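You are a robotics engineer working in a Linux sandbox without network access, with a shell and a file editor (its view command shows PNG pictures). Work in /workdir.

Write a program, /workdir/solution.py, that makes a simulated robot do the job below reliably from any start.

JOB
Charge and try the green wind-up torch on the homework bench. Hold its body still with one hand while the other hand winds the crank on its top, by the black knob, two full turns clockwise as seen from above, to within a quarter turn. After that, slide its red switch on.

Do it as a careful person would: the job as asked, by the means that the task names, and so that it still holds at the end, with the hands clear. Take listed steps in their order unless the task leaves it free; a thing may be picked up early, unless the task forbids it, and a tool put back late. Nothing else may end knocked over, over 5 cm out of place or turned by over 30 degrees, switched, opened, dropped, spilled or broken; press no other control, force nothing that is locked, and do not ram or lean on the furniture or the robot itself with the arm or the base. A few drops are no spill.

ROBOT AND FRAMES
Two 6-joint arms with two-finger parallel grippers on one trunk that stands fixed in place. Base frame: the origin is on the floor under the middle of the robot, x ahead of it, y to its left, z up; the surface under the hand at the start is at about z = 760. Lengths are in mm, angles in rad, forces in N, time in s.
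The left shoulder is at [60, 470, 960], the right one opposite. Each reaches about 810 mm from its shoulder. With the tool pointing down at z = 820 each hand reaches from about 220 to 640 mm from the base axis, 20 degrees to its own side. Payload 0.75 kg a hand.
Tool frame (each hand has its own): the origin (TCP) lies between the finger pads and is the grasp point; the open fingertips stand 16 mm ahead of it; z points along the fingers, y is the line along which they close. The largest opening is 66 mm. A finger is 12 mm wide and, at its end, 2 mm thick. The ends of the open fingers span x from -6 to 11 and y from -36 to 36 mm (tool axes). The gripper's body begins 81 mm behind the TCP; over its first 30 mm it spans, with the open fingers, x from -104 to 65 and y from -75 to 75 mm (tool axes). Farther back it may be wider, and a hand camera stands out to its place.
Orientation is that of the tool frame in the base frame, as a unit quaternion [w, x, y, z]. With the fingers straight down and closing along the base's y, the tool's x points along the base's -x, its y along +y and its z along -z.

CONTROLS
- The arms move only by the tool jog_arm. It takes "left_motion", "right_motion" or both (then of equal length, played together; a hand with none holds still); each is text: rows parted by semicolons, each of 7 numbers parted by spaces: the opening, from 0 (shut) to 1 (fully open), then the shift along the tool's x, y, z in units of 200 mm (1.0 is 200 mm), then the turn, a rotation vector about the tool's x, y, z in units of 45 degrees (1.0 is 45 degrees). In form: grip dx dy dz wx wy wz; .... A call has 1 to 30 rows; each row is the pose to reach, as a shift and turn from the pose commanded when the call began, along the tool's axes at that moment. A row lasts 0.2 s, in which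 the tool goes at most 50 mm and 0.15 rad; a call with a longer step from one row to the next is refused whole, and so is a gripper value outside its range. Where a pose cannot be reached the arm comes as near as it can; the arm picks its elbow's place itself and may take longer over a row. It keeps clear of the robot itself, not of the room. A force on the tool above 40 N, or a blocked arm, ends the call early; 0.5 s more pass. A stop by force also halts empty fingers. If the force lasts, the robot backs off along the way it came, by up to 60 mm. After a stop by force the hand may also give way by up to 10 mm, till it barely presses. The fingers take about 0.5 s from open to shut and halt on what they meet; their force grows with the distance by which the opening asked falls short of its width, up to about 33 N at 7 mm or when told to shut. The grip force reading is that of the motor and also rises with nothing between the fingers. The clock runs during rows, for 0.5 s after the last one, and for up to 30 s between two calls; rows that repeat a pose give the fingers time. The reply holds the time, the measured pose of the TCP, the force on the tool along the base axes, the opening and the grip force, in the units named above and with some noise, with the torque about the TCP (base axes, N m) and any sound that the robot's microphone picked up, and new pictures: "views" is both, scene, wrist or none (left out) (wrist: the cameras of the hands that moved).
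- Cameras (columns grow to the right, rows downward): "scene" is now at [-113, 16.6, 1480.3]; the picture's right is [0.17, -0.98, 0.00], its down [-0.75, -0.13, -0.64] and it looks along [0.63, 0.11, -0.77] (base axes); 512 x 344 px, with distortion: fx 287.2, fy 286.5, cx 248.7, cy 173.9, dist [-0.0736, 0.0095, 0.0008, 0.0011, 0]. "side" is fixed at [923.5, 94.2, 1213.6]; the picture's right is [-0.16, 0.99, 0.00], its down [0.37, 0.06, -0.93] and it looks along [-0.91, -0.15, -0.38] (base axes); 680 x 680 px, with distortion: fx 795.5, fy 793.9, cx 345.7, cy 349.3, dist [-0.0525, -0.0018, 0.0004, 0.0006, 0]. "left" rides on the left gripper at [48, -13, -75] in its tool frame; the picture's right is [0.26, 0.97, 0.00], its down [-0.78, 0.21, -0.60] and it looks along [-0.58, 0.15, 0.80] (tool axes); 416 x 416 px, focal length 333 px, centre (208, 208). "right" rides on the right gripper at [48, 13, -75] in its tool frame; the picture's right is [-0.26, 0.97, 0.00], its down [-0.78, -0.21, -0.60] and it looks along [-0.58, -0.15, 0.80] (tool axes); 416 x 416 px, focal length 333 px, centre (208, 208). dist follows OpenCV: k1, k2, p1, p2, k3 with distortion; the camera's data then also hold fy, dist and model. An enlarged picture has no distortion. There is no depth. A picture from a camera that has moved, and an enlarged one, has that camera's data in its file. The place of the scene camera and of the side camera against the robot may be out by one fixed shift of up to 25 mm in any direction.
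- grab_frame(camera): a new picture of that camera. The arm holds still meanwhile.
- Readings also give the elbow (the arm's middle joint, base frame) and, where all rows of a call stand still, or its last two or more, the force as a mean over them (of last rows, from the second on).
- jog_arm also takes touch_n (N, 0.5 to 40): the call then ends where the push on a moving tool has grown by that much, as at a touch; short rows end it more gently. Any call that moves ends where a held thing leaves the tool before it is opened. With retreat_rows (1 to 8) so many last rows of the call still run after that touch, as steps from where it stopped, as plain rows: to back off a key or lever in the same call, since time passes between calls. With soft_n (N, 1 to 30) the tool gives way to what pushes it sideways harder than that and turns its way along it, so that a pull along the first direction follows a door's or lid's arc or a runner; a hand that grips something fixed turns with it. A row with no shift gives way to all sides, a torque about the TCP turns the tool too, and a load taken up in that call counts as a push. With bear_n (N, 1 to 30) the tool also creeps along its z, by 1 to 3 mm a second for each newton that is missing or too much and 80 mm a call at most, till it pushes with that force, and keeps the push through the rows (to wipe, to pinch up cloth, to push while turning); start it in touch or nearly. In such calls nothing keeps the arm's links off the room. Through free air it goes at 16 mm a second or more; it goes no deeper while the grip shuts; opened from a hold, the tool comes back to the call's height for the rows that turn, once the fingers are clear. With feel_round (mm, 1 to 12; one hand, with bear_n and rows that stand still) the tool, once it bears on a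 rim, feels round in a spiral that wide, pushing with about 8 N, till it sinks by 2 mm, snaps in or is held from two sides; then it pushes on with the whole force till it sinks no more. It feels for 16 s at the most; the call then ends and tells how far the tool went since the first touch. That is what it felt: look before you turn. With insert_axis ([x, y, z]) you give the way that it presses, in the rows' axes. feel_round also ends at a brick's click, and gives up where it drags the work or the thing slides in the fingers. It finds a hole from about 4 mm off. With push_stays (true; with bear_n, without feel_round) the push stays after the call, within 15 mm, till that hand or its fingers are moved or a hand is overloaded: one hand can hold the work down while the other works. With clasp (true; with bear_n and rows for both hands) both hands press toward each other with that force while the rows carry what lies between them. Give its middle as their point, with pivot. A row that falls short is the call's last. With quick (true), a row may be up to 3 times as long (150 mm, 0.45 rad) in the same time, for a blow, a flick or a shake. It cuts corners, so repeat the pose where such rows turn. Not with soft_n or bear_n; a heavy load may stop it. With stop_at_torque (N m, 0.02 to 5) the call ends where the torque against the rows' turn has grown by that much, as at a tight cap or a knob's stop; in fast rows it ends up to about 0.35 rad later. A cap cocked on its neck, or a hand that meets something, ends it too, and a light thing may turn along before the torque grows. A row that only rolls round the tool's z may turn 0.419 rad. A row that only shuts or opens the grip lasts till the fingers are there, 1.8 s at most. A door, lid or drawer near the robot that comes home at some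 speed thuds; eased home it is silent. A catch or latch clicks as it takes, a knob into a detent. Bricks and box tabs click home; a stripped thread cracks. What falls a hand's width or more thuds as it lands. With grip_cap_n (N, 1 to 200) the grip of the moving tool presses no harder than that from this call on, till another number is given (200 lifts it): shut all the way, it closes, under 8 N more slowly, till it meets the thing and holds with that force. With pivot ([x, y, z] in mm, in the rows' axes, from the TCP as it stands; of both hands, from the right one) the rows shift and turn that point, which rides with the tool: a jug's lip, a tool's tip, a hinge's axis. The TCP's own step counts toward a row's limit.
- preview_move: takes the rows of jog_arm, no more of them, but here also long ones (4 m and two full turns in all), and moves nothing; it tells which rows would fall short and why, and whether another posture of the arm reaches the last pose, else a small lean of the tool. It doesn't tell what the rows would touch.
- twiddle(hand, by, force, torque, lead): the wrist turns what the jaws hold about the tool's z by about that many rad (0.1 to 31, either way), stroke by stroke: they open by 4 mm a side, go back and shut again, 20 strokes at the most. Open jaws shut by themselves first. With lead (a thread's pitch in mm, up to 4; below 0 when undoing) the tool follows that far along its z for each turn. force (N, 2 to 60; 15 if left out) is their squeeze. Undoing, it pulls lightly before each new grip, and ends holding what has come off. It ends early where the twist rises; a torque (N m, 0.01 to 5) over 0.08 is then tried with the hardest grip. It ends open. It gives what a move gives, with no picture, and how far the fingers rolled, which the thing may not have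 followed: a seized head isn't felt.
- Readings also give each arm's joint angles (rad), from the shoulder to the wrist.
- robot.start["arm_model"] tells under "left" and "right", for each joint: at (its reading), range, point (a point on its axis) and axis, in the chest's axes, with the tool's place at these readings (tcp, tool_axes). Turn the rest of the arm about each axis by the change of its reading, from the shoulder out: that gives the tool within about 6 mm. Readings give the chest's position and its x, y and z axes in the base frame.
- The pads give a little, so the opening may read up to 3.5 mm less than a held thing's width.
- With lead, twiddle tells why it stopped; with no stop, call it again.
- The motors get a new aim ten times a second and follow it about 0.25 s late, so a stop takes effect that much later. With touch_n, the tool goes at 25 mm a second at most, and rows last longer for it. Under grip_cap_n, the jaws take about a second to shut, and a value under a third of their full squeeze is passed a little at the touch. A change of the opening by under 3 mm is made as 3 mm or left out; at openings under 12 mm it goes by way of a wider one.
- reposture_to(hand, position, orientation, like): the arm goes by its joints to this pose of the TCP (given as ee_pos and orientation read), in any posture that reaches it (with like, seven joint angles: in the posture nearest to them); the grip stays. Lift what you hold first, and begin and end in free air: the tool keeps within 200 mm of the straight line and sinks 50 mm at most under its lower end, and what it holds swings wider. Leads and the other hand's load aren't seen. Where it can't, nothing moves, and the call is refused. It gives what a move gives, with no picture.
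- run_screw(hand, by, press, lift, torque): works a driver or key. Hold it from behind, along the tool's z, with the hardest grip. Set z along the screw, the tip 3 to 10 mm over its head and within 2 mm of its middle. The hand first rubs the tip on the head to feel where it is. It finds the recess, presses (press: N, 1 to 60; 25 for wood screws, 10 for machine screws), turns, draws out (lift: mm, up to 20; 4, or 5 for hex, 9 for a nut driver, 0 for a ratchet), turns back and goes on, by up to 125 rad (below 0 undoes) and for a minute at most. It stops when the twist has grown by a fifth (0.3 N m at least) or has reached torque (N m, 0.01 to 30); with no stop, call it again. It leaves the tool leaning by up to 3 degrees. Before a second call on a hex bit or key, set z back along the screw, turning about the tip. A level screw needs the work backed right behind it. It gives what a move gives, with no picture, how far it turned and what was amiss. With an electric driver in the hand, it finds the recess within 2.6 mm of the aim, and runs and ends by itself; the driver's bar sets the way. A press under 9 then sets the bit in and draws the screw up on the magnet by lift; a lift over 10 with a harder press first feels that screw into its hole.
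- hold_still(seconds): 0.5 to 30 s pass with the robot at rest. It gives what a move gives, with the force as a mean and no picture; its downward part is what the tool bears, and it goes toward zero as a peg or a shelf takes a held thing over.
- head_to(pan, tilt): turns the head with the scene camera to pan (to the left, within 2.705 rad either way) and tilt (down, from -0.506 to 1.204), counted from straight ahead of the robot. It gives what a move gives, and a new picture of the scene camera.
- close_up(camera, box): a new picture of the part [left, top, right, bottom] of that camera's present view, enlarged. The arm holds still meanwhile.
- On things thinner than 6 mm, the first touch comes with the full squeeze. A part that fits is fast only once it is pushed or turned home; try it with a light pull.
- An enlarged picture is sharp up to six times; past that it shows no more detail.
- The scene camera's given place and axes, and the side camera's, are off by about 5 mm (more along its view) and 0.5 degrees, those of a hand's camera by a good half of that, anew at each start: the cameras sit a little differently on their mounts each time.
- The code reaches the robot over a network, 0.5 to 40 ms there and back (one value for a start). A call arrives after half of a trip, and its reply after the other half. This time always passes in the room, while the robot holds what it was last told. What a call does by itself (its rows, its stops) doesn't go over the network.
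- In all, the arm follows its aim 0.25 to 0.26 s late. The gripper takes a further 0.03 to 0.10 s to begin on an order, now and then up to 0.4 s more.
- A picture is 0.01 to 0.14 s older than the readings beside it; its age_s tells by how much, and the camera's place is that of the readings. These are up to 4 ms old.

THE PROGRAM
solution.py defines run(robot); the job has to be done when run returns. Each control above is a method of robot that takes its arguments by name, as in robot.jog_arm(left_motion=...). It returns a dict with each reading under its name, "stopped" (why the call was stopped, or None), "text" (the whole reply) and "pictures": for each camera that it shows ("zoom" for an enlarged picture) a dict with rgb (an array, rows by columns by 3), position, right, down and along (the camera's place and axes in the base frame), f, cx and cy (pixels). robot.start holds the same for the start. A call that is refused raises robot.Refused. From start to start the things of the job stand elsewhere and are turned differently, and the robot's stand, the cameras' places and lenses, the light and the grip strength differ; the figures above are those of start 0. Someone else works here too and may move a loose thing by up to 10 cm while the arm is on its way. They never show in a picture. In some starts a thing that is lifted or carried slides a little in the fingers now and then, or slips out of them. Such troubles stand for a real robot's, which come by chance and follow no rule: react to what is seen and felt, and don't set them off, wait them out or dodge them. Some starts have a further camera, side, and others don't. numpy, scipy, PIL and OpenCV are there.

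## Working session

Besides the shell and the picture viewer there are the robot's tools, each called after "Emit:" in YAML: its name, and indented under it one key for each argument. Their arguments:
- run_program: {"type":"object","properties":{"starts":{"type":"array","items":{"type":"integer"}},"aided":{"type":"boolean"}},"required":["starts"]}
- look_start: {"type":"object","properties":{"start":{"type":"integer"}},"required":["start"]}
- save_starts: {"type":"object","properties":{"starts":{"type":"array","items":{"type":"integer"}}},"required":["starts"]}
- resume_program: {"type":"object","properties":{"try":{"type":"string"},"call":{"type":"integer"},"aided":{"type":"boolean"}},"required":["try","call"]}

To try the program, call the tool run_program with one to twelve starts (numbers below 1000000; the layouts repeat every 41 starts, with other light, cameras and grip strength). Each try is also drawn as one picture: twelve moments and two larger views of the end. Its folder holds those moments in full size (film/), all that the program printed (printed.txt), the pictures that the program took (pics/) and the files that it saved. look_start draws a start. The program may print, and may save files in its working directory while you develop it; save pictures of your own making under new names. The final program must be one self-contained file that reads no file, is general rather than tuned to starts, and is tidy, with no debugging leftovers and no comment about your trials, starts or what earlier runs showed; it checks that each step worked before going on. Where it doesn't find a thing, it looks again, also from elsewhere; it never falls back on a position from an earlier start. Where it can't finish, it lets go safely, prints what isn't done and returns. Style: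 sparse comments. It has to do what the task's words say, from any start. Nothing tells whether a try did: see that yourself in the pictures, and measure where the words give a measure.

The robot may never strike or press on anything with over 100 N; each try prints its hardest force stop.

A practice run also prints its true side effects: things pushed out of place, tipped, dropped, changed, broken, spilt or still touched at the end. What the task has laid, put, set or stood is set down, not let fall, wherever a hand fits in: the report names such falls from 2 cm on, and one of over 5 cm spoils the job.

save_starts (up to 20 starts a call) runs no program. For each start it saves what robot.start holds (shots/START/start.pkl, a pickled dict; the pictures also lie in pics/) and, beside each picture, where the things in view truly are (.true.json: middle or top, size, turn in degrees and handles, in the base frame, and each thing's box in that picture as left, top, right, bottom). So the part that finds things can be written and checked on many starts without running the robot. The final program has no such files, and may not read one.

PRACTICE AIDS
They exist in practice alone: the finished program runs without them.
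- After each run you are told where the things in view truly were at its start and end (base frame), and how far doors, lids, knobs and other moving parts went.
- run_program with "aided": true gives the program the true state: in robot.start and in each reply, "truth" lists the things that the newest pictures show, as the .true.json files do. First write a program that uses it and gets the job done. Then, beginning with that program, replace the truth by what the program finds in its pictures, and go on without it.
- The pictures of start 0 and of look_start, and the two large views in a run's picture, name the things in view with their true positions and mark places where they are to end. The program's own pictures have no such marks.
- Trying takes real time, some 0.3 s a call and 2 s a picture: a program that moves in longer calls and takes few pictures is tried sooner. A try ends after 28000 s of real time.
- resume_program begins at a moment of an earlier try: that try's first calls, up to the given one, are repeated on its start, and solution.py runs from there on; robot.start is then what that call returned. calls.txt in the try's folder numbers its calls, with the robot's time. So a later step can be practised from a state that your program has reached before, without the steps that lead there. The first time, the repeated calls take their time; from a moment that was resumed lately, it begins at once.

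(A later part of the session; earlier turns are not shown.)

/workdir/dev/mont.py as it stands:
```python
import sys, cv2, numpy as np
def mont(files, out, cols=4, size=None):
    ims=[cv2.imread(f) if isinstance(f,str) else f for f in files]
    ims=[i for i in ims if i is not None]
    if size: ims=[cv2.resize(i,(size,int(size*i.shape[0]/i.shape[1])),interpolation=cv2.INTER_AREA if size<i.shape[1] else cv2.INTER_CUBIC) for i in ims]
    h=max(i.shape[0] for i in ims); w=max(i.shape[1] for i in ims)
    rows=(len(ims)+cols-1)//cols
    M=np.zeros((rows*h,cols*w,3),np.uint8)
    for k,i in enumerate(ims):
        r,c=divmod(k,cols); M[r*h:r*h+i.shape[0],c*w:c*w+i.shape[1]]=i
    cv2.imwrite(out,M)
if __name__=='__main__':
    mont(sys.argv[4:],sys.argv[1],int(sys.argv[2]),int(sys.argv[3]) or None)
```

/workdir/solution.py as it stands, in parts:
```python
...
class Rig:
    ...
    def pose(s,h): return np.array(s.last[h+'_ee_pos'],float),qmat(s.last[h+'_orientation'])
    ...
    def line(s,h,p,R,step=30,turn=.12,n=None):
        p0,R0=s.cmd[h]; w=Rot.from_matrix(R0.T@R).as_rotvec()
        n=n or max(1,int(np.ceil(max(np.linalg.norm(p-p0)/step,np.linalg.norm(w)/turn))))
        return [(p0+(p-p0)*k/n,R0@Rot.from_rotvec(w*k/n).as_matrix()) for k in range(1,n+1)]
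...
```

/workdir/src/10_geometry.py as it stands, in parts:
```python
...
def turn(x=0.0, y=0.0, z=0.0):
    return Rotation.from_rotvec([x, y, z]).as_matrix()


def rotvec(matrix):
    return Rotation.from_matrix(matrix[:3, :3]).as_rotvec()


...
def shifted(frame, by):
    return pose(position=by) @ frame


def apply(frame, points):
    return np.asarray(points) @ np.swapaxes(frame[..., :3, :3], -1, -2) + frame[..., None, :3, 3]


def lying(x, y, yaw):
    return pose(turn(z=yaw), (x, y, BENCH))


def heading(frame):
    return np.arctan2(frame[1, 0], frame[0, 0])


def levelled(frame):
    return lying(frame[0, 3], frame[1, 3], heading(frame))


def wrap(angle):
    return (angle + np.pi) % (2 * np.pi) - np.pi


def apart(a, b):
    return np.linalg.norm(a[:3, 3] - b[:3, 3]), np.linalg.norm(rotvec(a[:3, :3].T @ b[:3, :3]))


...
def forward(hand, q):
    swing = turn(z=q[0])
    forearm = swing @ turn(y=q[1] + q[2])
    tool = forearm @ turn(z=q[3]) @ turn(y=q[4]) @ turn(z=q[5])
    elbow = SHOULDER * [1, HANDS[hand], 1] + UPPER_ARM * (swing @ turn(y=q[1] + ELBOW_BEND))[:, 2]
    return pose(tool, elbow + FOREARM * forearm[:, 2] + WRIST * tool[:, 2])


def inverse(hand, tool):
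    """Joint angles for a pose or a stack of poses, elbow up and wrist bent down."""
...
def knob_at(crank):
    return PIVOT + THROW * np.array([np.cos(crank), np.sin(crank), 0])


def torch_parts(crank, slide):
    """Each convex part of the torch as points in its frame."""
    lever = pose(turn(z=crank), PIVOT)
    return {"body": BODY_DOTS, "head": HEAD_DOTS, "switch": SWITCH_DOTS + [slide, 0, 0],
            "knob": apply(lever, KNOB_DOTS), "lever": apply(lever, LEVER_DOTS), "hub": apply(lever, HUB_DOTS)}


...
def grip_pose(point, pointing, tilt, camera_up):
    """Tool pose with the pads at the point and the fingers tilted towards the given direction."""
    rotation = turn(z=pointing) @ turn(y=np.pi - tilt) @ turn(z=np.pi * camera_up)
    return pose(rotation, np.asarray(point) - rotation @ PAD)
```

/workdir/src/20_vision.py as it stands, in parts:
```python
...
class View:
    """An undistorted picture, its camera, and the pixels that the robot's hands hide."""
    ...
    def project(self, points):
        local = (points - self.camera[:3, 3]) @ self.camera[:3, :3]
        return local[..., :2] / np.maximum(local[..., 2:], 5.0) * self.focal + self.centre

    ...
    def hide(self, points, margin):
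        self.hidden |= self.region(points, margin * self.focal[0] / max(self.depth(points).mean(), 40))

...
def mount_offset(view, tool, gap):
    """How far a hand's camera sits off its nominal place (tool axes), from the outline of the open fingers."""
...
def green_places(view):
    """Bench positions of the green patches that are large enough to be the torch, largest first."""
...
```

View /workdir/start0/pics/000_side.png

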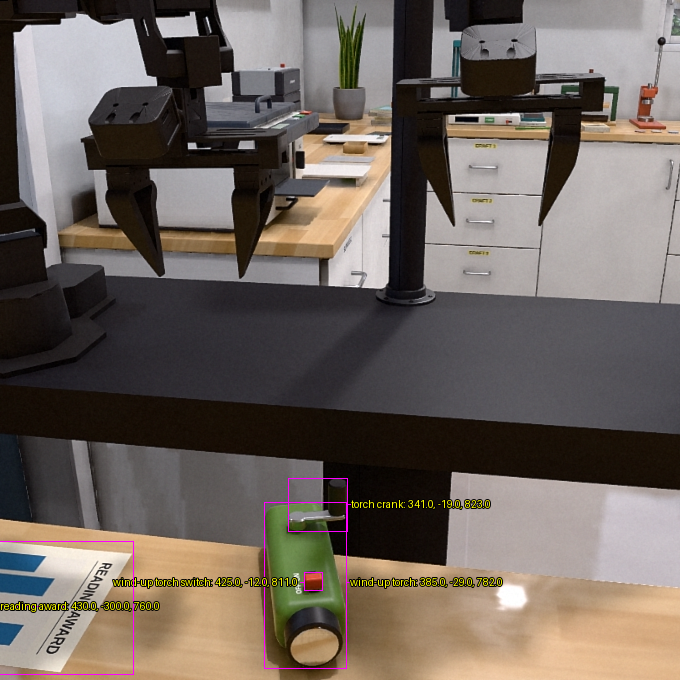

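```bash
cd /workdir && cat dev/feas.py dev/rect.py dev/e3.py && python3 - <<'E'
import json
for i in range(41):
    th=json.load(open(f'shots/{i}/pics/000_scene.true.json'))['things']
    T={t['name']:t for t in th}
    t=T['wind-up torch']
    print(i,[round(x) for x in t['centre'][:2]],round(t['yaw']),'|',[(k,[round(x) for x in (v.get('centre') or v.get('top') or [0,0,0])]) for k,v in T.items() if k!='wind-up torch'])
print(json.dumps(th,indent=0)[:1500])
E
```

```text
import sys; sys.path.insert(0,'/workdir/dev')
from base import *
D=np.radians
def ok(h,p,R):
    for br in (1,-1):
        q=ik(h,p,R,br)
        if q is not None and q[1]<1.1 and q[3]>.45 and abs(q[5])>.3 and -1.7<q[5]<2.05 and abs(q[4])<2.9 and abs(q[6])<2.9: return br
    return 0
def test(c,yaw,h,az,tilts,pts,top):
    for t in tilts:
        R=aim(yaw+az,D(t),top); b=[ok(h,c+Rz(yaw)@p,R) for p in pts]
        if all(b) and len(set(b))==1: return t*b[0]
    return 0
circle=[np.array([38.5+35*np.cos(a),35*np.sin(a),78]) for a in np.arange(8)*np.pi/4]
for top in (1,0):
  print('camera top',top)
  for y in (0,100,200):
    for x in (340,400,460,520):
        c=np.array([x,y,760.]); s=''
        for yaw in range(-180,180,10):
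            ch='.'
            for H,C in(('left','right'),('right','left')):
                a=test(c,D(yaw),H,0,(35,40,30),[np.array([-40,0,26]),np.array([-70,0,100])],top)
                b=test(c,D(yaw),C,np.pi,(35,40,30),[np.array([62,0,26]),np.array([90,0,100])],top)
                k=any(test(c,D(yaw),C,np.pi+D(o),(40,35,45),circle,top) for o in(0,20,-20))
                if a and b and k: ch=H[0].upper() if a>0 and b>0 else H[0]
            s+=ch
        print(x,'%4d'%y,s)
import sys; sys.path.insert(0,'/workdir/dev')
from base import *
from mont import mont
def project(pic,P):
    X=(P-pic['position'])@np.array([pic['right'],pic['down'],pic['along']]).T
    x,y=X[...,0]/X[...,2],X[...,1]/X[...,2]
    if pic.get('dist') is not None:
        k1,k2,p1,p2,k3=pic['dist']; r=x*x+y*y; k=1+r*(k1+r*(k2+r*k3))
        x,y=x*k+2*p1*x*y+p2*(r+2*x*x),y*k+p1*(r+2*y*y)+2*p2*x*y
    return np.stack([x*pic['f']+pic['cx'],y*pic.get('fy',pic['f'])+pic['cy']],-1)
if __name__=='__main__':
  ims=[]
  for i in map(int,sys.argv[1:]):
    s=pickle.load(open(f'shots/{i}/start.pkl','rb')); pic=s['pictures']['scene']
    X,Y=np.meshgrid(np.arange(1000,100,-2.),np.arange(700,-700,-2.),indexing='ij')
    uv=project(pic,np.stack([X,Y,np.full_like(X,760)],-1)).astype(np.float32)
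    im=cv2.remap(pic['rgb'][...,::-1].copy(),uv[...,0],uv[...,1],cv2.INTER_LINEAR)
    for x in range(200,1000,100):
        for y in range(-600,700,100): cv2.circle(im,((700-y)//2,(1000-x)//2),4 if (x,y)==(400,0) else 1,(255,0,255),-1)
    ims.append(im)
  mont(ims,'dev/m.png',3)
def run(robot):
    g=Rig(robot); D=np.radians; I=[0,1,3,4,5,6]; h='right'
    def show(tag):
        qc=ik(h,*g.cmd[h]); qm=ik(h,*g.pose(h))
        print('%-10s t=%.1f'%(tag,g.last['t']),(1000*(qm-qc))[I].round(0),g.err(h)[0].round(1),g.last[h+'_contact_force'])
    def wait(s):
        g.last=robot.hold_still(seconds=s); show('wait')
    jmove(g,'left',[300,380,1080],DOWN)
    R=aim(D(90),D(40),1); p=np.array([420,-120,900.])
    jmove(g,h,p,R); show('arr')
    for s in (.5,.5,1,2,4,8): wait(s)
    g.move(h,p-[0,0,30],R); show('down30')
    for s in (.5,1,2,4): wait(s)
    for k in range(1,7): g.move(h,p-[0,0,30-4*k],R); show('up4')
    wait(2)
    for k in range(1,5): g.move(h,p+[3*k,0,-6],R); show('x3')
    wait(2)
    g.move(h,p+[12,0,-36],R,step=2); show('slowdown'); wait(2)
    g.move(h,p+[12,0,0],R,step=2); show('slowup'); wait(2)
    c=p+[12-35,0,0]
    for k in range(1,13):
        path=[(c+35*np.array([np.cos(a),-np.sin(a),0]),R) for a in D(30*(k-1)+np.arange(1,6)*6)]
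        g.follow(h,path); show('circ%d'%k)
    r=robot.head_to(pan=0,tilt=.85); print(r['text'][-300:], list(r['pictures']))
    r=robot.close_up(camera='scene',box=[128,86,384,258])
0 [385, -29] -162 | [('torch crank', [341, -19, 823]), ('wind-up torch switch', [425, -12, 811]), ('reading award', [430, -300, 760]), ('rubber stamp', [615, -140, 794])]
1 [436, 60] 81 | [('torch crank', [465, 94, 823]), ('wind-up torch switch', [433, 16, 811]), ('battery tester key', [555, 323, 779]), ('reading award', [380, -350, 760]), ('rubber stamp', [565, -190, 794]), ('sums worksheet', [630, 150, 760]), ('battery tester', [575, 355, 775])]
2 [525, -38] -118 | [('torch crank', [486, -61, 823]), ('wind-up torch switch', [542, 3, 811]), ('reading award', [380, -350, 760]), ('rubber stamp', [565, -190, 794])]
3 [393, -39] 149 | [('torch crank', [372, 0, 823]), ('wind-up torch switch', [433, -58, 811]), ('reading award', [330, -250, 760]), ('rubber stamp', [515, -90, 794]), ('reading log pad', [570, -245, 764]), ('big pink eraser', [515, -385, 769]), ('red ink pad', [600, -105, 766]), ('hundreds rod bottom bead', [495, -505, 781]), ('hundreds rod third bead', [520, -505, 781]), ('yellow tape cassette', [695, -120, 769]), ('hundreds rod second bead', [544, -505, 781]), ('hundreds rod top bead', [569, -505, 781])]
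4 [426, 59] -133 | [('torch crank', [383, 47, 823]), ('wind-up torch switch', [453, 94, 811]), ('battery tester key', [605, 373, 779]), ('battery tester', [625, 405, 775]), ('calculator plus key', [608, 528, 776]), ('calculator equals key', [607, 554, 776]), ('calculator minus key', [634, 529, 776]), ('calculator zero key', [605, 580, 776]), ('calculator three key', [633, 555, 776]), ('calculator times key', [660, 531, 776]), ('calculator two key', [631, 581, 776]), ('calculator clear key', [604, 606, 776]), ('calculator six key', [659, 557, 776]), ('calculator divide key', [686, 532, 776]), ('rechargeable battery', [728, 374, 771])]
5 [379, -461] -39 | [('torch crank', [394, -503, 823]), ('wind-up torch switch', [342, -437, 811]), ('rubber stamp', [371, -569, 794]), ('reading award', [127, -552, 760])]
6 [454, -70] -49 | [('torch crank', [462, -114, 823]), ('wind-up torch switch', [423, -39, 811]), ('reading award', [430, -350, 760]), ('rubber stamp', [615, -190, 794]), ('reading log pad', [670, -345, 764])]
7 [405, 78] 147 | [('torch crank', [385, 119, 823]), ('wind-up torch switch', [444, 58, 811]), ('reading award', [430, -350, 760])]
8 [537, -41] -118 | [('torch crank', [498, -65, 823]), ('wind-up torch switch', [554, -1, 811]), ('reading award', [430, -350, 760]), ('rubber stamp', [615, -190, 794]), ('battery tester key', [605, 323, 779]), ('sums worksheet', [680, 150, 760])]
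9 [536, 18] -88 | [('torch crank', [514, -21, 823]), ('wind-up torch switch', [530, 62, 811]), ('battery tester key', [655, 373, 779]), ('reading award', [480, -300, 760])]
10 [431, 159] 34 | [('torch crank', [476, 161, 823]), ('wind-up torch switch', [397, 132, 811]), ('reading award', [480, -350, 760]), ('rubber stamp', [665, -190, 794])]
11 [427, -112] 0 | [('torch crank', [466, -135, 823]), ('wind-up torch switch', [384, -116, 811]), ('reading award', [430, -400, 760])]
12 [350, 23] 91 | [('torch crank', [372, 62, 823]), ('wind-up torch switch', [355, -21, 811]), ('battery tester key', [505, 223, 779]), ('battery tester', [525, 255, 775]), ('rubber stamp', [515, -290, 794]), ('sums worksheet', [580, 50, 760]), ('calculator plus key', [508, 378, 776]), ('calculator minus key', [534, 379, 776]), ('calculator equals key', [507, 404, 776]), ('rechargeable battery', [628, 224, 771]), ('red ink pad', [600, -305, 766]), ('calculator three key', [533, 405, 776]), ('calculator times key', [560, 381, 776]), ('calculator zero key', [505, 430, 776]), ('reading award', [330, -450, 760])]
13 [372, 129] 159 | [('torch crank', [344, 164, 823]), ('wind-up torch switch', [414, 117, 811]), ('battery tester key', [555, 323, 779]), ('battery tester', [575, 355, 775]), ('calculator plus key', [558, 478, 776]), ('rubber stamp', [565, -190, 794]), ('calculator equals key', [557, 504, 776]), ('calculator minus key', [584, 479, 776]), ('calculator zero key', [556, 530, 776]), ('calculator three key', [583, 505, 776]), ('calculator times key', [610, 481, 776]), ('calculator clear key', [554, 556, 776]), ('calculator two key', [581, 531, 776])]
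14 [383, -64] 146 | [('torch crank', [364, -23, 823]), ('wind-up torch switch', [421, -85, 811]), ('rubber stamp', [515, -190, 794]), ('reading award', [330, -350, 760]), ('sums worksheet', [580, 150, 760]), ('battery tester key', [505, 323, 779]), ('red ink pad', [600, -205, 766]), ('battery tester', [525, 355, 775]), ('reading log pad', [570, -345, 764])]
15 [490, 69] -109 | [('torch crank', [455, 40, 823]), ('wind-up torch switch', [500, 111, 811]), ('reading award', [430, -300, 760]), ('rubber stamp', [615, -140, 794])]
16 [513, -25] -39 | [('torch crank', [529, -67, 823]), ('wind-up torch switch', [477, 0, 811]), ('reading award', [480, -350, 760])]
17 [455, -44] 31 | [('torch crank', [500, -44, 823]), ('wind-up torch switch', [420, -70, 811]), ('battery tester key', [605, 273, 779]), ('sums worksheet', [680, 100, 760]), ('reading award', [430, -400, 760])]
18 [466, 100] 150 | [('torch crank', [445, 139, 823]), ('wind-up torch switch', [506, 81, 811]), ('reading award', [430, -300, 760]), ('rubber stamp', [615, -140, 794])]
19 [362, -27] 117 | [('torch crank', [365, 18, 823]), ('wind-up torch switch', [385, -63, 811]), ('reading award', [380, -350, 760]), ('rubber stamp', [565, -190, 794]), ('red ink pad', [650, -205, 766])]
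20 [425, -83] -68 | [('torch crank', [418, -127, 823]), ('wind-up torch switch', [405, -44, 811]), ('reading award', [430, -400, 760]), ('rubber stamp', [615, -240, 794]), ('battery tester key', [605, 273, 779]), ('sums worksheet', [680, 100, 760])]
21 [454, 9] -47 | [('torch crank', [464, -35, 823]), ('wind-up torch switch', [421, 38, 811]), ('reading award', [430, -250, 760]), ('rubber stamp', [615, -90, 794]), ('big pink eraser', [615, -385, 769]), ('reading log pad', [670, -245, 764]), ('bench right drawer', [523, -254, 647]), ('red ink pad', [700, -105, 766])]
22 [453, 130] -124 | [('torch crank', [412, 111, 823]), ('wind-up torch switch', [473, 168, 811])]
23 [508, -29] -101 | [('torch crank', [477, -62, 823]), ('wind-up torch switch', [512, 15, 811])]
24 [337, 132] 55 | [('torch crank', [378, 150, 823]), ('wind-up torch switch', [316, 94, 811]), ('reading award', [380, -100, 760]), ('rubber stamp', [565, 60, 794]), ('big pink eraser', [565, -235, 769]), ('reading log pad', [620, -95, 764]), ('bench right drawer', [473, -104, 647])]
25 [454, 41] -46 | [('torch crank', [464, -3, 823]), ('wind-up torch switch', [421, 70, 811]), ('reading award', [330, -250, 760]), ('rubber stamp', [515, -90, 794]), ('sums worksheet', [580, 250, 760]), ('battery tester key', [505, 423, 779]), ('red ink pad', [600, -105, 766]), ('reading log pad', [570, -245, 764]), ('battery tester', [525, 455, 775]), ('big pink eraser', [515, -385, 769]), ('rechargeable battery', [628, 424, 771]), ('yellow tape cassette', [695, -120, 769])]
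26 [390, 18] -113 | [('torch crank', [354, -9, 823]), ('wind-up torch switch', [404, 59, 811]), ('reading award', [430, -300, 760]), ('rubber stamp', [615, -140, 794])]
27 [499, 227] -59 | [('torch crank', [498, 182, 823]), ('wind-up torch switch', [473, 263, 811]), ('reading award', [430, -300, 760]), ('rubber stamp', [615, -140, 794]), ('battery tester key', [605, 373, 779])]
28 [431, 80] -89 | [('torch crank', [408, 42, 823]), ('wind-up torch switch', [426, 124, 811]), ('rubber stamp', [615, -190, 794]), ('reading award', [430, -350, 760])]
29 [488, 254] -32 | [('torch crank', [508, 214, 823]), ('wind-up torch switch', [449, 274, 811]), ('reading award', [430, -300, 760]), ('rubber stamp', [615, -140, 794])]
30 [388, -7] -135 | [('torch crank', [344, -18, 823]), ('wind-up torch switch', [416, 27, 811]), ('rubber stamp', [565, -190, 794]), ('reading award', [380, -350, 760]), ('battery tester key', [555, 323, 779]), ('sums worksheet', [630, 150, 760]), ('battery tester', [575, 355, 775]), ('red ink pad', [650, -205, 766])]
31 [525, -27] -15 | [('torch crank', [556, -59, 823]), ('wind-up torch switch', [482, -19, 811]), ('reading award', [480, -400, 760]), ('rubber stamp', [665, -240, 794]), ('reading log pad', [720, -395, 764]), ('red ink pad', [750, -255, 766]), ('bench right drawer', [573, -404, 647]), ('battery tester key', [655, 273, 779]), ('big pink eraser', [665, -535, 769])]
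32 [443, -64] -64 | [('torch crank', [439, -109, 823]), ('wind-up torch switch', [420, -27, 811]), ('reading award', [430, -350, 760])]
33 [437, -50] -147 | [('torch crank', [392, -52, 823]), ('wind-up torch switch', [471, -23, 811]), ('battery tester key', [605, 273, 779])]
34 [387, 89] -28 | [('torch crank', [409, 50, 823]), ('wind-up torch switch', [346, 106, 811]), ('reading award', [380, -300, 760]), ('rubber stamp', [565, -140, 794]), ('battery tester key', [555, 373, 779])]
35 [429, -107] 176 | [('torch crank', [393, -81, 823]), ('wind-up torch switch', [473, -106, 811]), ('reading award', [430, -350, 760]), ('rubber stamp', [615, -190, 794])]
36 [437, 112] -9 | [('torch crank', [471, 83, 823]), ('wind-up torch switch', [393, 115, 811]), ('reading award', [430, -350, 760]), ('rubber stamp', [615, -190, 794])]
37 [392, 22] 60 | [('torch crank', [431, 43, 823]), ('wind-up torch switch', [373, -18, 811]), ('reading award', [380, -200, 760]), ('big pink eraser', [565, -335, 769]), ('rubber stamp', [565, -40, 794]), ('reading log pad', [620, -195, 764]), ('hundreds rod bottom bead', [545, -455, 781]), ('bench right drawer', [473, -204, 647]), ('hundreds rod third bead', [570, -455, 781]), ('red ink pad', [650, -55, 766]), ('hundreds rod second bead', [594, -455, 781]), ('tens rod bottom bead', [545, -505, 781]), ('hundreds rod top bead', [619, -455, 781]), ('tens rod third bead', [570, -505, 781])]
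38 [406, -10] -87 | [('torch crank', [384, -49, 823]), ('wind-up torch switch', [399, 34, 811]), ('reading award', [480, -300, 760])]
39 [523, -66] -177 | [('torch crank', [484, -45, 823]), ('wind-up torch switch', [567, -59, 811]), ('battery tester key', [605, 323, 779]), ('reading award', [430, -350, 760]), ('sums worksheet', [680, 150, 760])]
40 [416, -43] 94 | [('torch crank', [436, -3, 823]), ('wind-up torch switch', [423, -87, 811]), ('battery tester key', [505, 223, 779]), ('battery tester', [525, 255, 775]), ('sums worksheet', [580, 50, 760]), ('rubber stamp', [515, -290, 794]), ('rechargeable battery', [628, 286, 771]), ('reading award', [330, -450, 760]), ('calculator plus key', [508, 378, 776]), ('calculator minus key', [534, 379, 776]), ('calculator equals key', [507, 404, 776]), ('battery tray', [650, 255, 767]), ('alkaline battery', [672, 224, 771]), ('calculator times key', [560, 381, 776])]
[
{
"name": "wind-up torch",
"centre": [
416.0,
-43.0,
782.0
],
"size": [
167.0,
55.0,
45.0
],
"yaw": 94.0,
"tilt": 0,
"foot_top_z": [
760.0,
805.0
],
"box": [
219,
130,
279,
157
]
},
{
"name": "torch crank",
"centre": [
436.0,
-3.0,
823.0
],
"handles": [
[
448.0,
-3.0,
834.0
]
],
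"moves": "turns",
"axis": [
0.0,
0.0,
-1.0
],
"pivot": [
413.0,
-5.0,
805.0
],
"now": 0.0,
"shut_open": [
0.0,
360.0
],
"box": [
230,
118,
238,
142
]
},
{
"name": "wind-up torch switch",
"centre": [
423.0,
-87.0,
811.0
],
"handles": [
[
423.0,
-87.0,
812.0
]
],
"moves": "slides",
"axis": [
-0.07,
1.0,
0.0
],
"now": 0.0,
"shut_open": [
0.0,
14.0
]
},
{
"name": "battery tester key",
"centre": [
505.0,
223.0,
779.0
],
"handles": [
[
505.0,
223.0,
782.0
]
],
"moves": "slides",
"axis": [
0.0,
0.0,
-1.0
],
"now": -0.0,
"shut_open": [
0.0,
2.0
],
"box": [
153,
123,
162,
129
]
},
{
"name": "battery tester",
"centre": [
525.0,
255.0,
775.0
],
"size": [
105.0,
85.0,
31.0
],
"yaw": -90.0,
"tilt": 0,
"foot_top_z": [
760.0,
791.0
],
"box": [
129,
111,
166,
138
]
},
{
"name": "sums worksheet",
"centre": [
580.0,
50.0,
760.0
],
"corners": [
[
685.0,
-24.0,
760.0
],
[
685.0,
124.0,
760.0
],
[
475.0,
124.0,
760.0
],
[
475.0,
-24.0,
760.0
]
],
"top_z": 760.0,
"own_corners": [
[
475.0,
124.0,
760.0
],
[
475.0,
-24.0,
760.0
],
[
685.0,
-24.0,
760.0
],
[
685.0,
124.0,
760.0
]
],
"lies_open": 1.0,
"box": [
191,
84,
241,
135
]
},
{
"name": "rubber stamp",
"centre": [
515.0,
-290.0,
794.0
],
"size": [
54.0,
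28.0,
68.0
],
"
```

```bash
cd /workdir && cat runs/008_start1/printed.txt; ls runs/008_start1 runs/008_start1/pics; head -c 2500 runs/007_start0/printed.txt
```

```text
jmove left [ 0.36 -0.34  0.    1.85 -0.    1.63  0.36]
jmove right [0.55 0.39 0.   1.75 0.87 0.8  1.56]
arr        t=6.1 [  3.  -8.  -4.  13.   5. -14.] [-0.7  3.4  6.4] [3.7, 2.3, 6.0]
wait       t=7.1 [  3.  -8.  -3.  12.   4. -11.] [-0.8  3.1  5.8] [2.5, 1.5, 4.6]
wait       t=8.1 [  3.  -8.  -2.  12.   3. -11.] [-0.9  3.   5.4] [3.1, 0.4, 5.2]
wait       t=9.6 [  3.  -8.   1.  14.   2. -13.] [-1.2  2.7  4.9] [2.2, 0.3, 4.2]
wait       t=12.1 [  3.  -6.   0.  13.   3. -13.] [-1.2  2.5  4.2] [0.2, 0.5, 3.1]
wait       t=16.6 [  3.  -7.   4.  15.  -1. -13.] [-1.6  2.3  3.4] [0.1, -1.4, 2.4]
wait       t=25.1 [ 3. -4.  3. 12.  0. -9.] [-1.8  2.1  2.3] [-1.3, -1.2, 2.0]
down30     t=26.1 [  3. -10.  -8.   9.   6.  -0.] [0.6 4.  7.9] [2.3, 2.1, 5.5]
wait       t=27.1 [  4. -10.  -5.  11.   4.  -3.] [0.2 3.8 7.5] [2.5, 1.5, 6.1]
wait       t=28.6 [  3. -10.  -4.  12.   2.  -2.] [0.2 3.6 7. ] [1.7, 1.3, 5.3]
wait       t=31.1 [ 3. -8. -4. 11.  3. -2.] [0.3 3.3 6.1] [0.0, -0.8, 4.7]
wait       t=35.6 [ 3. -5. -4. 13.  4. -3.] [0.  3.2 4.8] [-0.8, 0.0, 4.4]
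up4        t=36.3 [  3.   2.  -0.  18.  -3. -14.] [-0.3  2.8  0.4] [-2.0, -0.3, 0.3]
up4        t=37.1 [  2.   9.   4.  15.  -2. -11.] [-2.1  1.3 -4.2] [-1.2, -0.9, -2.8]
up4        t=37.8 [ 2. 16.  6.  9. -0. -2.] [-3.6  0.1 -9.1] [-4.0, -2.5, -4.7]
up4        t=38.5 [  2.  24.   9.  13.  -1. -11.] [ -4.7  -0.5 -13.5] [-2.0, -0.4, -7.9]
up4        t=39.3 [ 2. 29.  7. 11.  2. -6.] [ -4.8  -0.5 -15.2] [-0.8, 0.4, -9.3]
up4        t=40.0 [ 1. 28.  9. 11.  2. -9.] [ -4.8  -1.2 -15.6] [-0.8, 0.7, -9.5]
wait       t=42.5 [ 1. 26.  7. 10.  4. -8.] [ -4.4  -0.8 -13.9] [1.3, 1.9, -8.7]
x3         t=43.2 [ 1. 18. 13. 11.  1. -8.] [ -5.1  -1.2 -12. ] [-3.5, -1.3, -7.8]
x3         t=43.9 [ 1. 12.  9. 11.  3. -7.] [-4.1 -0.1 -7.4] [-7.2, -2.7, -5.8]
x3         t=44.6 [ 2.  5.  8. 10.  4. -6.] [-3.7  0.2 -4. ] [-9.1, -3.7, -3.9]
x3         t=45.3 [ 1. -2.  9. 10.  3. -7.] [-3.3  0.2 -1. ] [-11.1, -5.0, -1.8]
wait       t=47.9 [ 0. -2.  5.  9.  4. -6.] [-2.3  0.4 -0.1] [-9.3, -4.3, -0.5]
slowdown   t=51.4 [  1. -12.  -5.   2.  10.   6.] [0.  2.3 7.7] [-0.6, 0.1, 6.3]
wait       t=53.9 [-0. -8. -6.  6. 12. -2.] [0.2 2.  6.7] [1.3, -0.2, 5.8]
slowup     t=58.0 [ -1.  31.   7.  13.   0. -11.] [ -3.4  -0.9 -16.4] [1.2, 0.3, -8.7]
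wait       t=60.5 [ 0. 30.  4. 10.  3. -6.] [ -3.3  -0.5 -15. ] [1.9, 1.7, -7.9]
circ1      t=62.0 [ 0. 27. -4.  9.  4. -3.] [ -1.4   0.9 -10.9] [13.8, 8.7, -5.1]
circ2      t=63.5 [ 0. 27. -9.  3. 13.  3.] [-1.5  1.1 -9.4] [15.1, 6.5, -3.8]
circ3      t=65.0 [-4. 28. -6. 10. 10. -4.] [-0.2  0.  -9.4] [14.2, 7.0, -5.9]
circ4      t=66.5 [-4. 25. -8.  8. 11. -7.] [-0.1  0.3 -8. ] [14.7, 6.9, -5.1]
circ5      t=68.1 [-6. 23. -5.  5. 11. -9.] [ 0.3 -1.1 -8. ] [12.1, 5.7, -4.2]
circ6      t=69.6 [-3.  6.  6.  4. 10. -0.] [-2.8 -2.  -4.2] [-4.6, -4.5, -3.3]
circ7      t=71.1 [ -4. -12.   5.   6.   9.  -5.] [-1.  -1.4  4.6] [-10.3, -9.4, 2.3]
circ8      t=72.6 [ -2. -12.   7.   6.   4.  -5.] [-1.5 -1.   3.8] [-12.0, -8.3, 0.7]
circ9      t=74.1 [  2. -13.   6.   3.   4.  -0.] [-2.4  0.1  4.9] [-12.5, -8.6, 1.2]
circ10     t=75.6 [  1. -12.   6.   5.   6.   3.] [-2.2  0.1  4.6] [-13.5, -8.9, 0.1]
circ11     t=77.1 [  3. -12.   7.   5.   2.   5.] [-2.9  0.9  4. ] [-9.8, -5.0, 1.2]
circ12     t=78.6 [  3.   4. -11.   2.   4.   6.] [0.8 3.  1.7] [6.7, 4.4, 2.3]
: [-0.1, -0.27, -0.18]
right_finger_gap: 66.0
right_grasp_force: 0.1
right_joint angles: [0.539, 0.426, 0.0, 1.689, 0.857, 0.827, 1.573]
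right_elbow: [212.8, -379.0, 1209.0]
chest position: [-0.0, 0.1, 959.9]
chest axes: [[1.0, 0.0, 0.0], [0.0, 1.0, 0.0], [0.0, 0.0, 1.0]]
head pan, tilt: [0.0, 0.85] ['scene']
runs/008_start1:
calls.txt
film
film.png
pics
printed.txt
solution.py

runs/008_start1/pics:
000_left.json
000_left.png
000_right.json
000_right.png
000_scene.json
000_scene.png
000_side.json
000_side.png
054_scene.json
054_scene.png
055_zoom.json
055_zoom.png
jmove left [ 0.36 -0.34  0.    1.85 -0.    1.63  0.36]
jmove right [0.92 0.58 0.   0.91 0.   1.64 0.77]
jmove right [ 0.92  0.58  0.    0.91  0.    1.64 -0.8 ]
jmove right [0.92 0.58 0.   0.91 0.   1.64 0.77]
snap 3 right [ 370.   -60.7 1000.9] (array([-0. , -0.7,  0.9]), array([ 0.  , -0.  ,  0.18])) [-3.7, -5.0, -1.3]
jmove right [0.91 0.37 0.   1.65 0.16 0.52 2.89]
snap 4 right [383.1 -28.1 913. ] (array([ -1.9,   0.9, -12. ]), array([-1.39,  0.81,  0.58])) [10.7, 14.6, -2.6]
jmove right [0.91 0.45 0.   1.71 0.21 0.39 2.83]
snap 5 right [385.2 -26.2 885.5] (array([ 0.2,  2.8, 10.5]), array([ 0.47, -0.39, -0.  ])) [2.0, 3.4, 5.9]
jmove right [0.76 0.57 0.   1.49 0.7  0.84 1.74]
snap 6 right [384.4 -30.3 877.4] (array([-0.6, -1.3,  2.4]), array([-0.09, -0.57, -0.14])) [-13.0, -11.4, 0.5]
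jmove right [0.81 0.6  0.   1.38 0.43 0.94 1.99]
snap 7 right [385.9 -30.4 878.6] (array([ 0.9, -1.4,  3.6]), array([ 0.42, -0.08, -0.47])) [-13.2, -13.5, 0.6]
jmove right [0.71 0.57 0.   1.59 1.   0.81 1.45]
snap 8 right [382.  -29.1 863.8] (array([ -3. ,  -0.1, -11.2]), array([-1.21,  0.67,  0.42])) [13.3, 11.0, -4.6]
jmove right [ 0.86  0.1   0.    2.13  0.51  0.25 -0.64]
snap 9 right [ 338.1 -112.8  908.4] (array([ 1.31, -0.3 , -6.6 ]), array([-0.65,  0.84, -0.31])) [9.4, 8.7, -3.8]
jmove right [ 0.69  0.33  0.    1.72  0.55  0.83 -1.21]
snap 10 right [ 383.6 -105.9  917.2] (array([-1.4, -1.9,  2.2]), array([ 0.33, -0.49, -0.05])) [-12.0, -9.1, -1.0]
jmove right [ 1.11  0.25  0.    1.83 -0.47  0.66  0.91]
snap 11 right [322.  -68.6 905.7] (array([ 1.95, -2.1 , -9.3 ]), array([-1.13,  0.7 , -0.15])) [7.2, 15.4, -1.9]
jmove right [ 0.99  0.5   0.    1.22 -0.08  1.27  0.48]
snap 12 right [361.4 -43.1 955.5] (array([-1.04, -1.08,  0.5 ]), array([ 0.23, -0.63, -0.1 ])) [-11.4, -16.4, -4.0]
jmove right [ 0.36 -0.34  0.    1.85  0.    1.63  0.36]
jmove left [0.87 0.59 0.   1.28 0.51 0.85 2.18]
snap 13 left [385.5 -26.3 927.2] (array([0.5, 2.7, 2.2]), array([ 0.1 ,  0.03, -0.44])) [-11.4, 14.1, -0.2]
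jmove left [0.87 0.65 0.   1.34 0.58 0.74 2.09]
snap 14 left [386.7 -30.7 883.9] (array([ 1.7, -1.7,  8.9]), array([-0.67, -0.33, -0.24])) [1.8, -3.8, 5.2]
jmove left [0.82 0.76 0.   1.13 0.64 1.03 1.77]
snap 15 left [384.1 -28.9 878.2] (array([-0.9,  0.1,  3.2]), array([0.01, 0.06, 0.43])) [-14.1, 14.6, 0.2]
jmove left [ 0.78  0.44  0.    1.53  0.49  0.85 -1.06]
snap 16 left [384.1  44.6 903.4] (array([ -0.9,  -1.4, -11.6]), array([0.93, 1.44, 0.03])) [14.5, -12.5, -2.0]
jmove l
```

```bash
cd /workdir && python3 dev/rect.py 3 5 12 24 25 37 && python3 -c "
import cv2; print(cv2.imread('/workdir/dev/m.png').shape)"
```

```text
(900, 2100, 3)
```

View /workdir/dev/m.png

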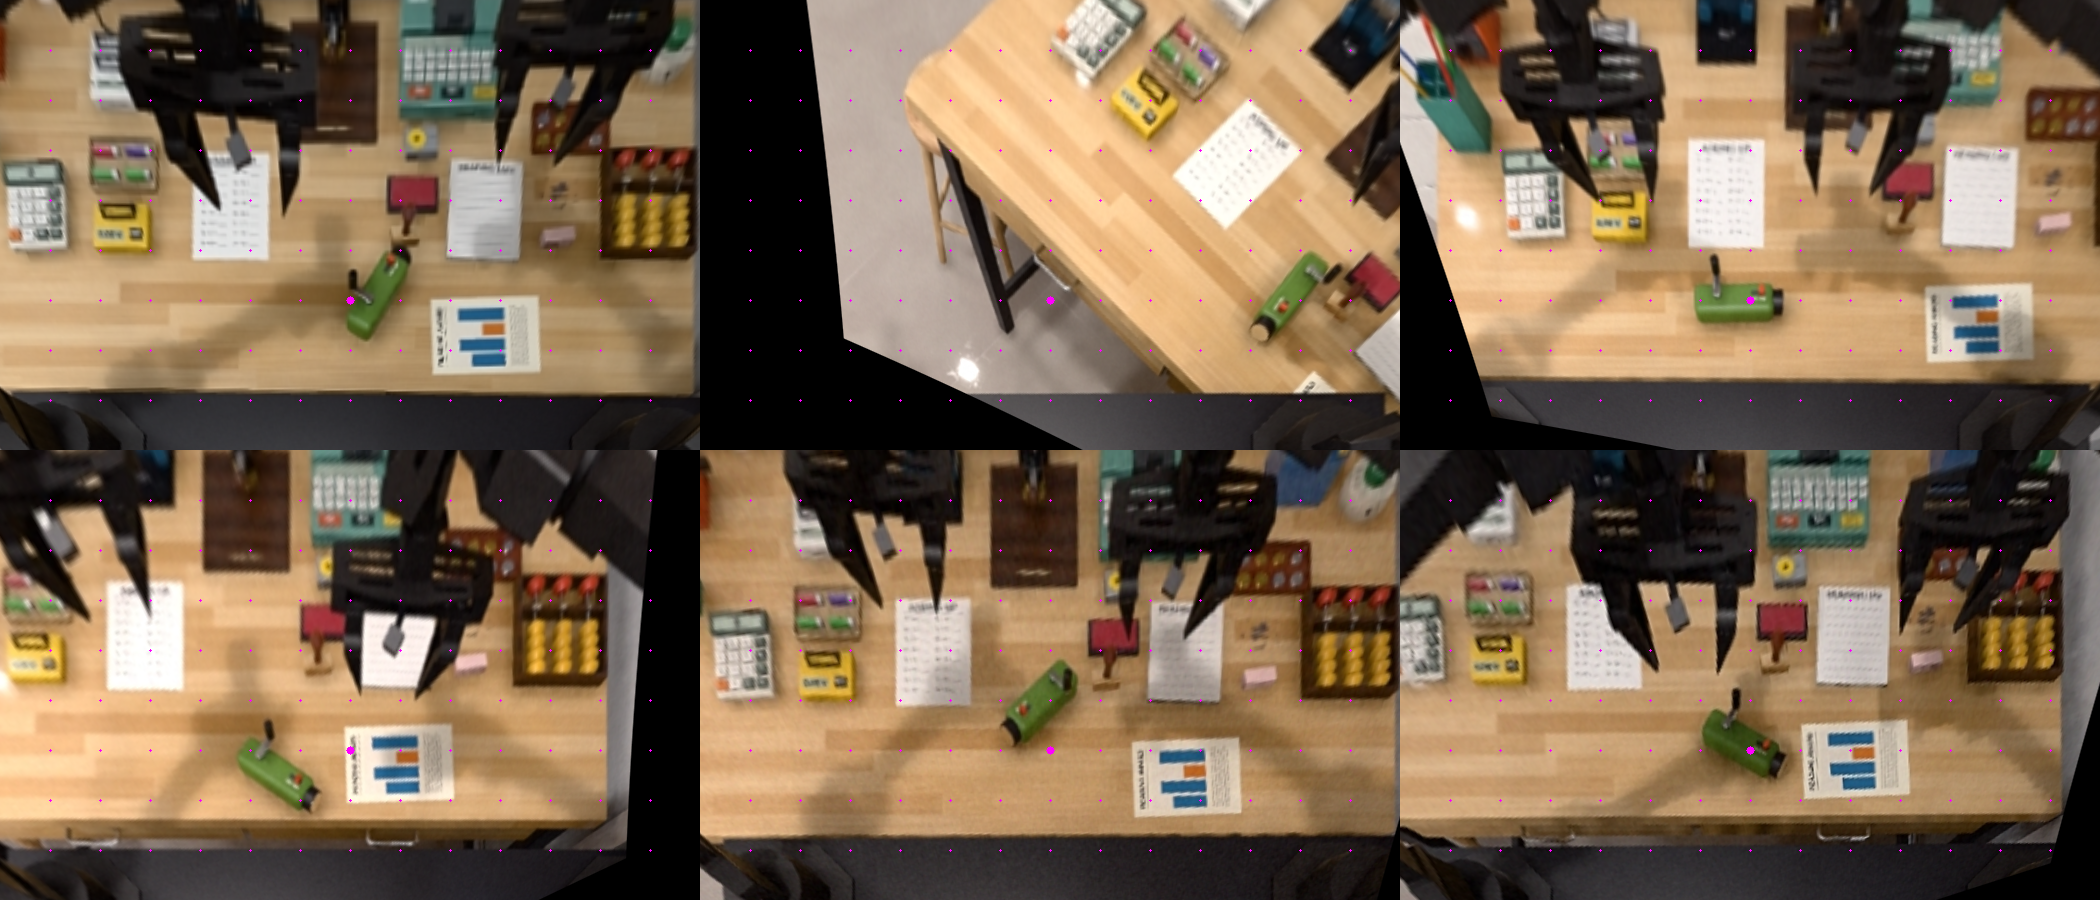

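```bash
cd /workdir && cat > src/30_arms.py <<'E'
# ---------------------------------------------------------------- arms

# Joint reading minus command while a joint turns up (first row) or down; refined as the arm moves.
LAG = np.array([[-4, -12, -8, -4, -2, -8], [4, 26, 9, 4, 9, 8]]) / 1000
LAG_RANGE = np.array([10, 18, 14, 16, 16, 16]) / 1000


class Rig:
    """The robot with its newest readings."""

    def __init__(self, robot):
        self.robot, self.reading = robot, robot.start
        self.arms = {hand: Arm(self, hand) for hand in HANDS}

    def view(self, picture, camera):
        """A picture with its camera where it really is and both hands blanked out."""
        view = View(picture)
        for hand, arm in self.arms.items():
            tool = arm.tool()
            fingers = [part(side, arm.gap()) for part in (finger, finger_root) for side in (-1, 1)]
            if hand == camera:
                view.camera = tool @ pose(position=arm.mount) @ np.linalg.inv(arm.read()) @ view.camera
                for points in fingers:
                    view.hide(apply(tool, points), 0.8)
        for hand, arm in self.arms.items():
            if hand != camera:
                fingers = [part(side, arm.gap()) for part in (finger, finger_root) for side in (-1, 1)]
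                for points in fingers + HAND_BLOCKS:
                    view.hide(apply(arm.tool(), points), 5)
        return view

    def photo(self, camera):
        return self.view(self.robot.grab_frame(camera=camera)["pictures"][camera], camera)


class Arm:
    """One arm. The poses that it takes and gives are where the fingers really are, as far as is known."""

    def __init__(self, rig, hand):
        self.rig, self.hand = rig, hand
        self.aim, self.opening = self.read(), 1.0
        self.lag = LAG.copy()
        self.twist, self.offset, self.mount = np.eye(3), np.zeros(3), np.zeros(3)

    def read(self):
        w, x, y, z = self.rig.reading[self.hand + "_orientation"]
        return pose(Rotation.from_quat([x, y, z, w]).as_matrix(), self.rig.reading[self.hand + "_ee_pos"])

    def gap(self):
        return self.rig.reading[self.hand + "_finger_gap"]

    def joints(self):
        side = HANDS[self.hand]
        return np.delete(self.rig.reading[self.hand + "_joint angles"], 2) * [side, 1, 1, side, 1, side]

    def tool(self):
        read = self.read()
        return pose(self.twist @ read[:3, :3], read[:3, 3] + self.offset)

    def joints_for(self, tool):
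        return inverse(self.hand, pose(self.twist.T @ tool[:3, :3], tool[:3, 3] - self.offset))

    def correct(self, tool):
        """Note where the hand really is."""
        read = self.read()
        self.twist, self.offset = tool[:3, :3] @ read[:3, :3].T, tool[:3, 3] - read[:3, 3]

    def send(self, aims, **options):
        """Command poses as they are; False if the robot stopped short."""
        aims = [p for a, b in zip([self.aim] + aims, aims) for p in line(a, b, 45, 0.14)]
        for first in range(0, len(aims), 30):
            steps = [np.linalg.inv(self.aim) @ aim for aim in aims[first:first + 30]]
            rows = [np.r_[self.opening, step[:3, 3] / 200, rotvec(step) / rad(45)] for step in steps]
            text = "; ".join(" ".join(f"{value:.5f}" for value in row) for row in rows)
            reply = self.rig.reading = self.rig.robot.jog_arm(**{self.hand + "_motion": text}, **options)
            if reply["stopped"] or "out of reach" in reply["text"]:
                self.aim = self.read()
                return False
            self.aim = self.aim @ steps[-1]
        return True

    def drive(self, path, free=True):
        """Follow joint angles, leading each joint by its friction."""
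        now, command = self.joints(), inverse(self.hand, self.aim)
        way, aims = np.zeros(6), []
        for angles in path:
            moving = abs(angles - now) > 0.0015
            way = np.where(moving, np.sign(angles - now), way)
            now = np.where(moving, angles, now)
            command = np.where(way == 0, command, angles - np.where(way > 0, *self.lag))
            aims.append(forward(self.hand, command))
        done = self.send(aims)
        if done and free:
            trailing = np.clip(self.joints() - command, LAG - LAG_RANGE, LAG + LAG_RANGE)
            self.lag = np.where([way > 0, way < 0], trailing, self.lag)
        return done

    def swing(self, target):
        """Go to a pose joint by joint, through free air."""
        start, end = self.joints(), self.joints_for(target)
        count = int(np.ceil(max(abs(end - start) * [14, 14, 14, 9, 9, 9]))) + 3
        shares = (1 - np.cos(np.pi * np.arange(1, count + 1) / count)) / 2
        return self.drive([start + (end - start) * share for share in shares])

    def move(self, target, step=12.0, free=True):
        return self.drive([self.joints_for(p) for p in line(self.tool(), target, step, step / 200)], free)

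    def settle(self, target, tolerance=1.5):
        """Take up what friction left over; gives the distance that remains."""
        for _ in range(3):
            distance, angle = apart(self.tool(), target)
            if distance < tolerance and angle < 0.02 or not self.drive([self.joints_for(target)] * 2):
                break
        return apart(self.tool(), target)[0]

    def grip(self, gap, **options):
        self.opening = gap / 66
        self.send([self.aim] * 3, **options)
        return self.gap()


E
cat > dev/hooks.py <<'E'

# ======== development hooks
import pickle, time
np.set_printoptions(precision=1, suppress=True, linewidth=220)
LOG = []
def _draw(view, s, k=2):
    im = np.clip(view.rgb, 0, 255).astype(np.uint8)[..., ::-1].copy()
    im[view.hidden] = im[view.hidden] // 2 + np.array([50, 0, 50], np.uint8)
    im = cv2.resize(im, None, fx=k, fy=k, interpolation=cv2.INTER_CUBIC)
    if s is not None:
        for n, P in torch_parts(s.crank, s.slide).items():
            uv = view.project(apply(s.frame, P))
            H = cv2.convexHull(np.round((uv * k + (k - 1) / 2) * 16).astype(np.int32))
            cv2.polylines(im, [H], True, (255, 255, 0), 1, cv2.LINE_AA, 4)
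    return im
def _truth(reply):
    t = {x['name']: x for x in reply.get('truth') or []}
    out = ''
    if 'wind-up torch' in t:
        x = t['wind-up torch']; out += ' T %s yaw %s tilt %s' % (x['centre'], x['yaw'], x['tilt'])
    if 'torch crank' in t: out += ' crank %s' % t['torch crank']['now']
    if 'wind-up torch switch' in t: out += ' sw %s' % t['wind-up torch switch']['now']
    return out
_send = Arm.send
def send(self, aims, **o):
    r = _send(self, aims, **o); R = self.rig.reading
    extra = [l for l in R['text'].split('\n') if any(w in l for w in ('reach', 'sound', 'heard', 'stop', 'clear'))]
    print('  %s t=%.1f rows=%d tool=%s lag=%s F=%s gap=%.1f/%.1f %s %s%s' % (self.hand[0], R['t'], len(aims), self.tool()[:3, 3],
          (1000 * (self.joints() - inverse(self.hand, self.aim))).round().astype(int), R[self.hand + '_contact_force'], self.gap(), R[self.hand + '_grasp_force'], R['stopped'] or '', extra or '', _truth(R)))
    return r
Arm.send = send
_search = search
def search(view, *a):
    t0 = time.process_time(); s = _search(view, *a); n = len(LOG)
    LOG.append((view.__dict__, a)); cv2.imwrite('fit%02d.jpg' % n, _draw(view, s, 1.5))
    if s is None: print('FIT', n, None)
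    else: print('FIT', n, s.frame[:3, 3], 'yaw %.1f' % np.degrees(heading(s.frame)), 'tilt', np.degrees(s.frame[:2, 2]), 'crank %.1f slide %.1f' % (np.degrees(wrap(s.crank)), s.slide), list(s.matched.values()), list(s.sought.values()), s.doubt, '%.1fs' % (time.process_time() - t0))
    return s
_run = run
def run(robot):
    try: _run(robot)
    finally:
        for d, a in LOG: d['rgb'] = d['rgb'].astype(np.uint8)
        pickle.dump(LOG, open('log.pkl', 'wb'))
E
cat > dev/e4.py <<'E'
ALL = rad(np.arange(0, 360, 10.)); CR = rad(np.arange(0, 360, 4.))
def run(robot):
    rig = Rig(robot); A = rig.arms
    for h, arm in A.items():
        arm.mount = mount_offset(View(robot.start['pictures'][h]), arm.read(), arm.gap()); print(h, arm.mount)
        arm.swing(pose(turn(y=np.pi), (300, -380 * HANDS[h], 1080)))
    v = rig.view(robot.head_to(pan=0, tilt=.85)['pictures']['scene'], 'scene')
    place = green_places(v)[0]; c = v.project(place)
    z = rig.view(robot.close_up(camera='scene', box=[int(c[0] - 64), int(c[1] - 43), int(c[0] + 64), int(c[1] + 43)])['pictures']['zoom'], 'scene')
    s = search(z, place, 40, ALL, CR, 0, (1, .3)); torch = levelled(s.frame)
    H = A['right' if heading(torch) > 0 else 'left']; C = A[OTHER[H.hand]]
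    def look(arm, move_torch):
        nonlocal torch
        s = search(rig.photo(arm.hand), torch[:3, 3], 60, heading(torch) + rad(np.arange(-20, 21, 10)), CR, 0, (12, 3.5))
        if s is None: return
        if move_torch: torch = lying(*s.frame[:2, 3], heading(torch))
        arm.correct(torch @ np.linalg.inv(s.frame) @ arm.tool())
        print('corr', arm.hand, arm.offset, np.degrees(rotvec(arm.twist)))
        return s
    def peek():
        r = robot.grab_frame(camera='scene'); print('      PEEK', _truth(r))
    G = grip_pose((-42, 0, 22), 0, rad(40), 1)
    H.swing(shifted(torch @ G, (0, 0, 110))); look(H, True)
    t = shifted(torch @ G, (0, 0, 45)); H.move(t); H.settle(t); look(H, False)
    t = shifted(torch @ G, (0, 0, 45)); H.settle(t)
    H.move(torch @ G, 8); print('res', H.settle(torch @ G)); look(H, False); peek()
    H.grip(0); s = look(H, False); peek()
    K = lambda a: torch @ grip_pose(knob_at(a) + [0, 0, 76], np.pi, rad(40), 1)
    a = rad(-90)
    C.swing(shifted(K(a), (0, 0, 90))); s = look(C, False); a = s.crank
    t = shifted(K(a), (0, 0, 35)); C.move(t); C.settle(t); s = look(C, False); a = s.crank
    t = shifted(K(a), (0, 0, 35)); C.settle(t)
    C.move(K(a), 8); print('res', C.settle(K(a))); look(C, False); peek()
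    C.grip(0); look(C, False); peek()
    for k in range(8):
        C.drive([C.joints_for(K(a - rad(90 * k + 7.5 * i))) for i in range(1, 13)], False)
        print('err', C.tool()[:3, 3] - K(a - rad(90 * k + 90))[:3, 3], 'holder', H.tool()[:3, 3], rig.reading[H.hand + '_contact_force'], H.gap()); peek()
        if k < 4: search(rig.photo(C.hand), torch[:3, 3], 30, heading(torch) + rad(np.arange(-10, 11, 10)), CR, 0, (12, 3.5))
    C.grip(66); C.move(shifted(K(a), (0, 0, 50))); look(C, False); peek()
    print(rig.reading['text'])
E
cat src/10* src/20* src/30* dev/e4.py dev/hooks.py > solution.py && python3 -c "import solution"
```

```text
(no output)
```

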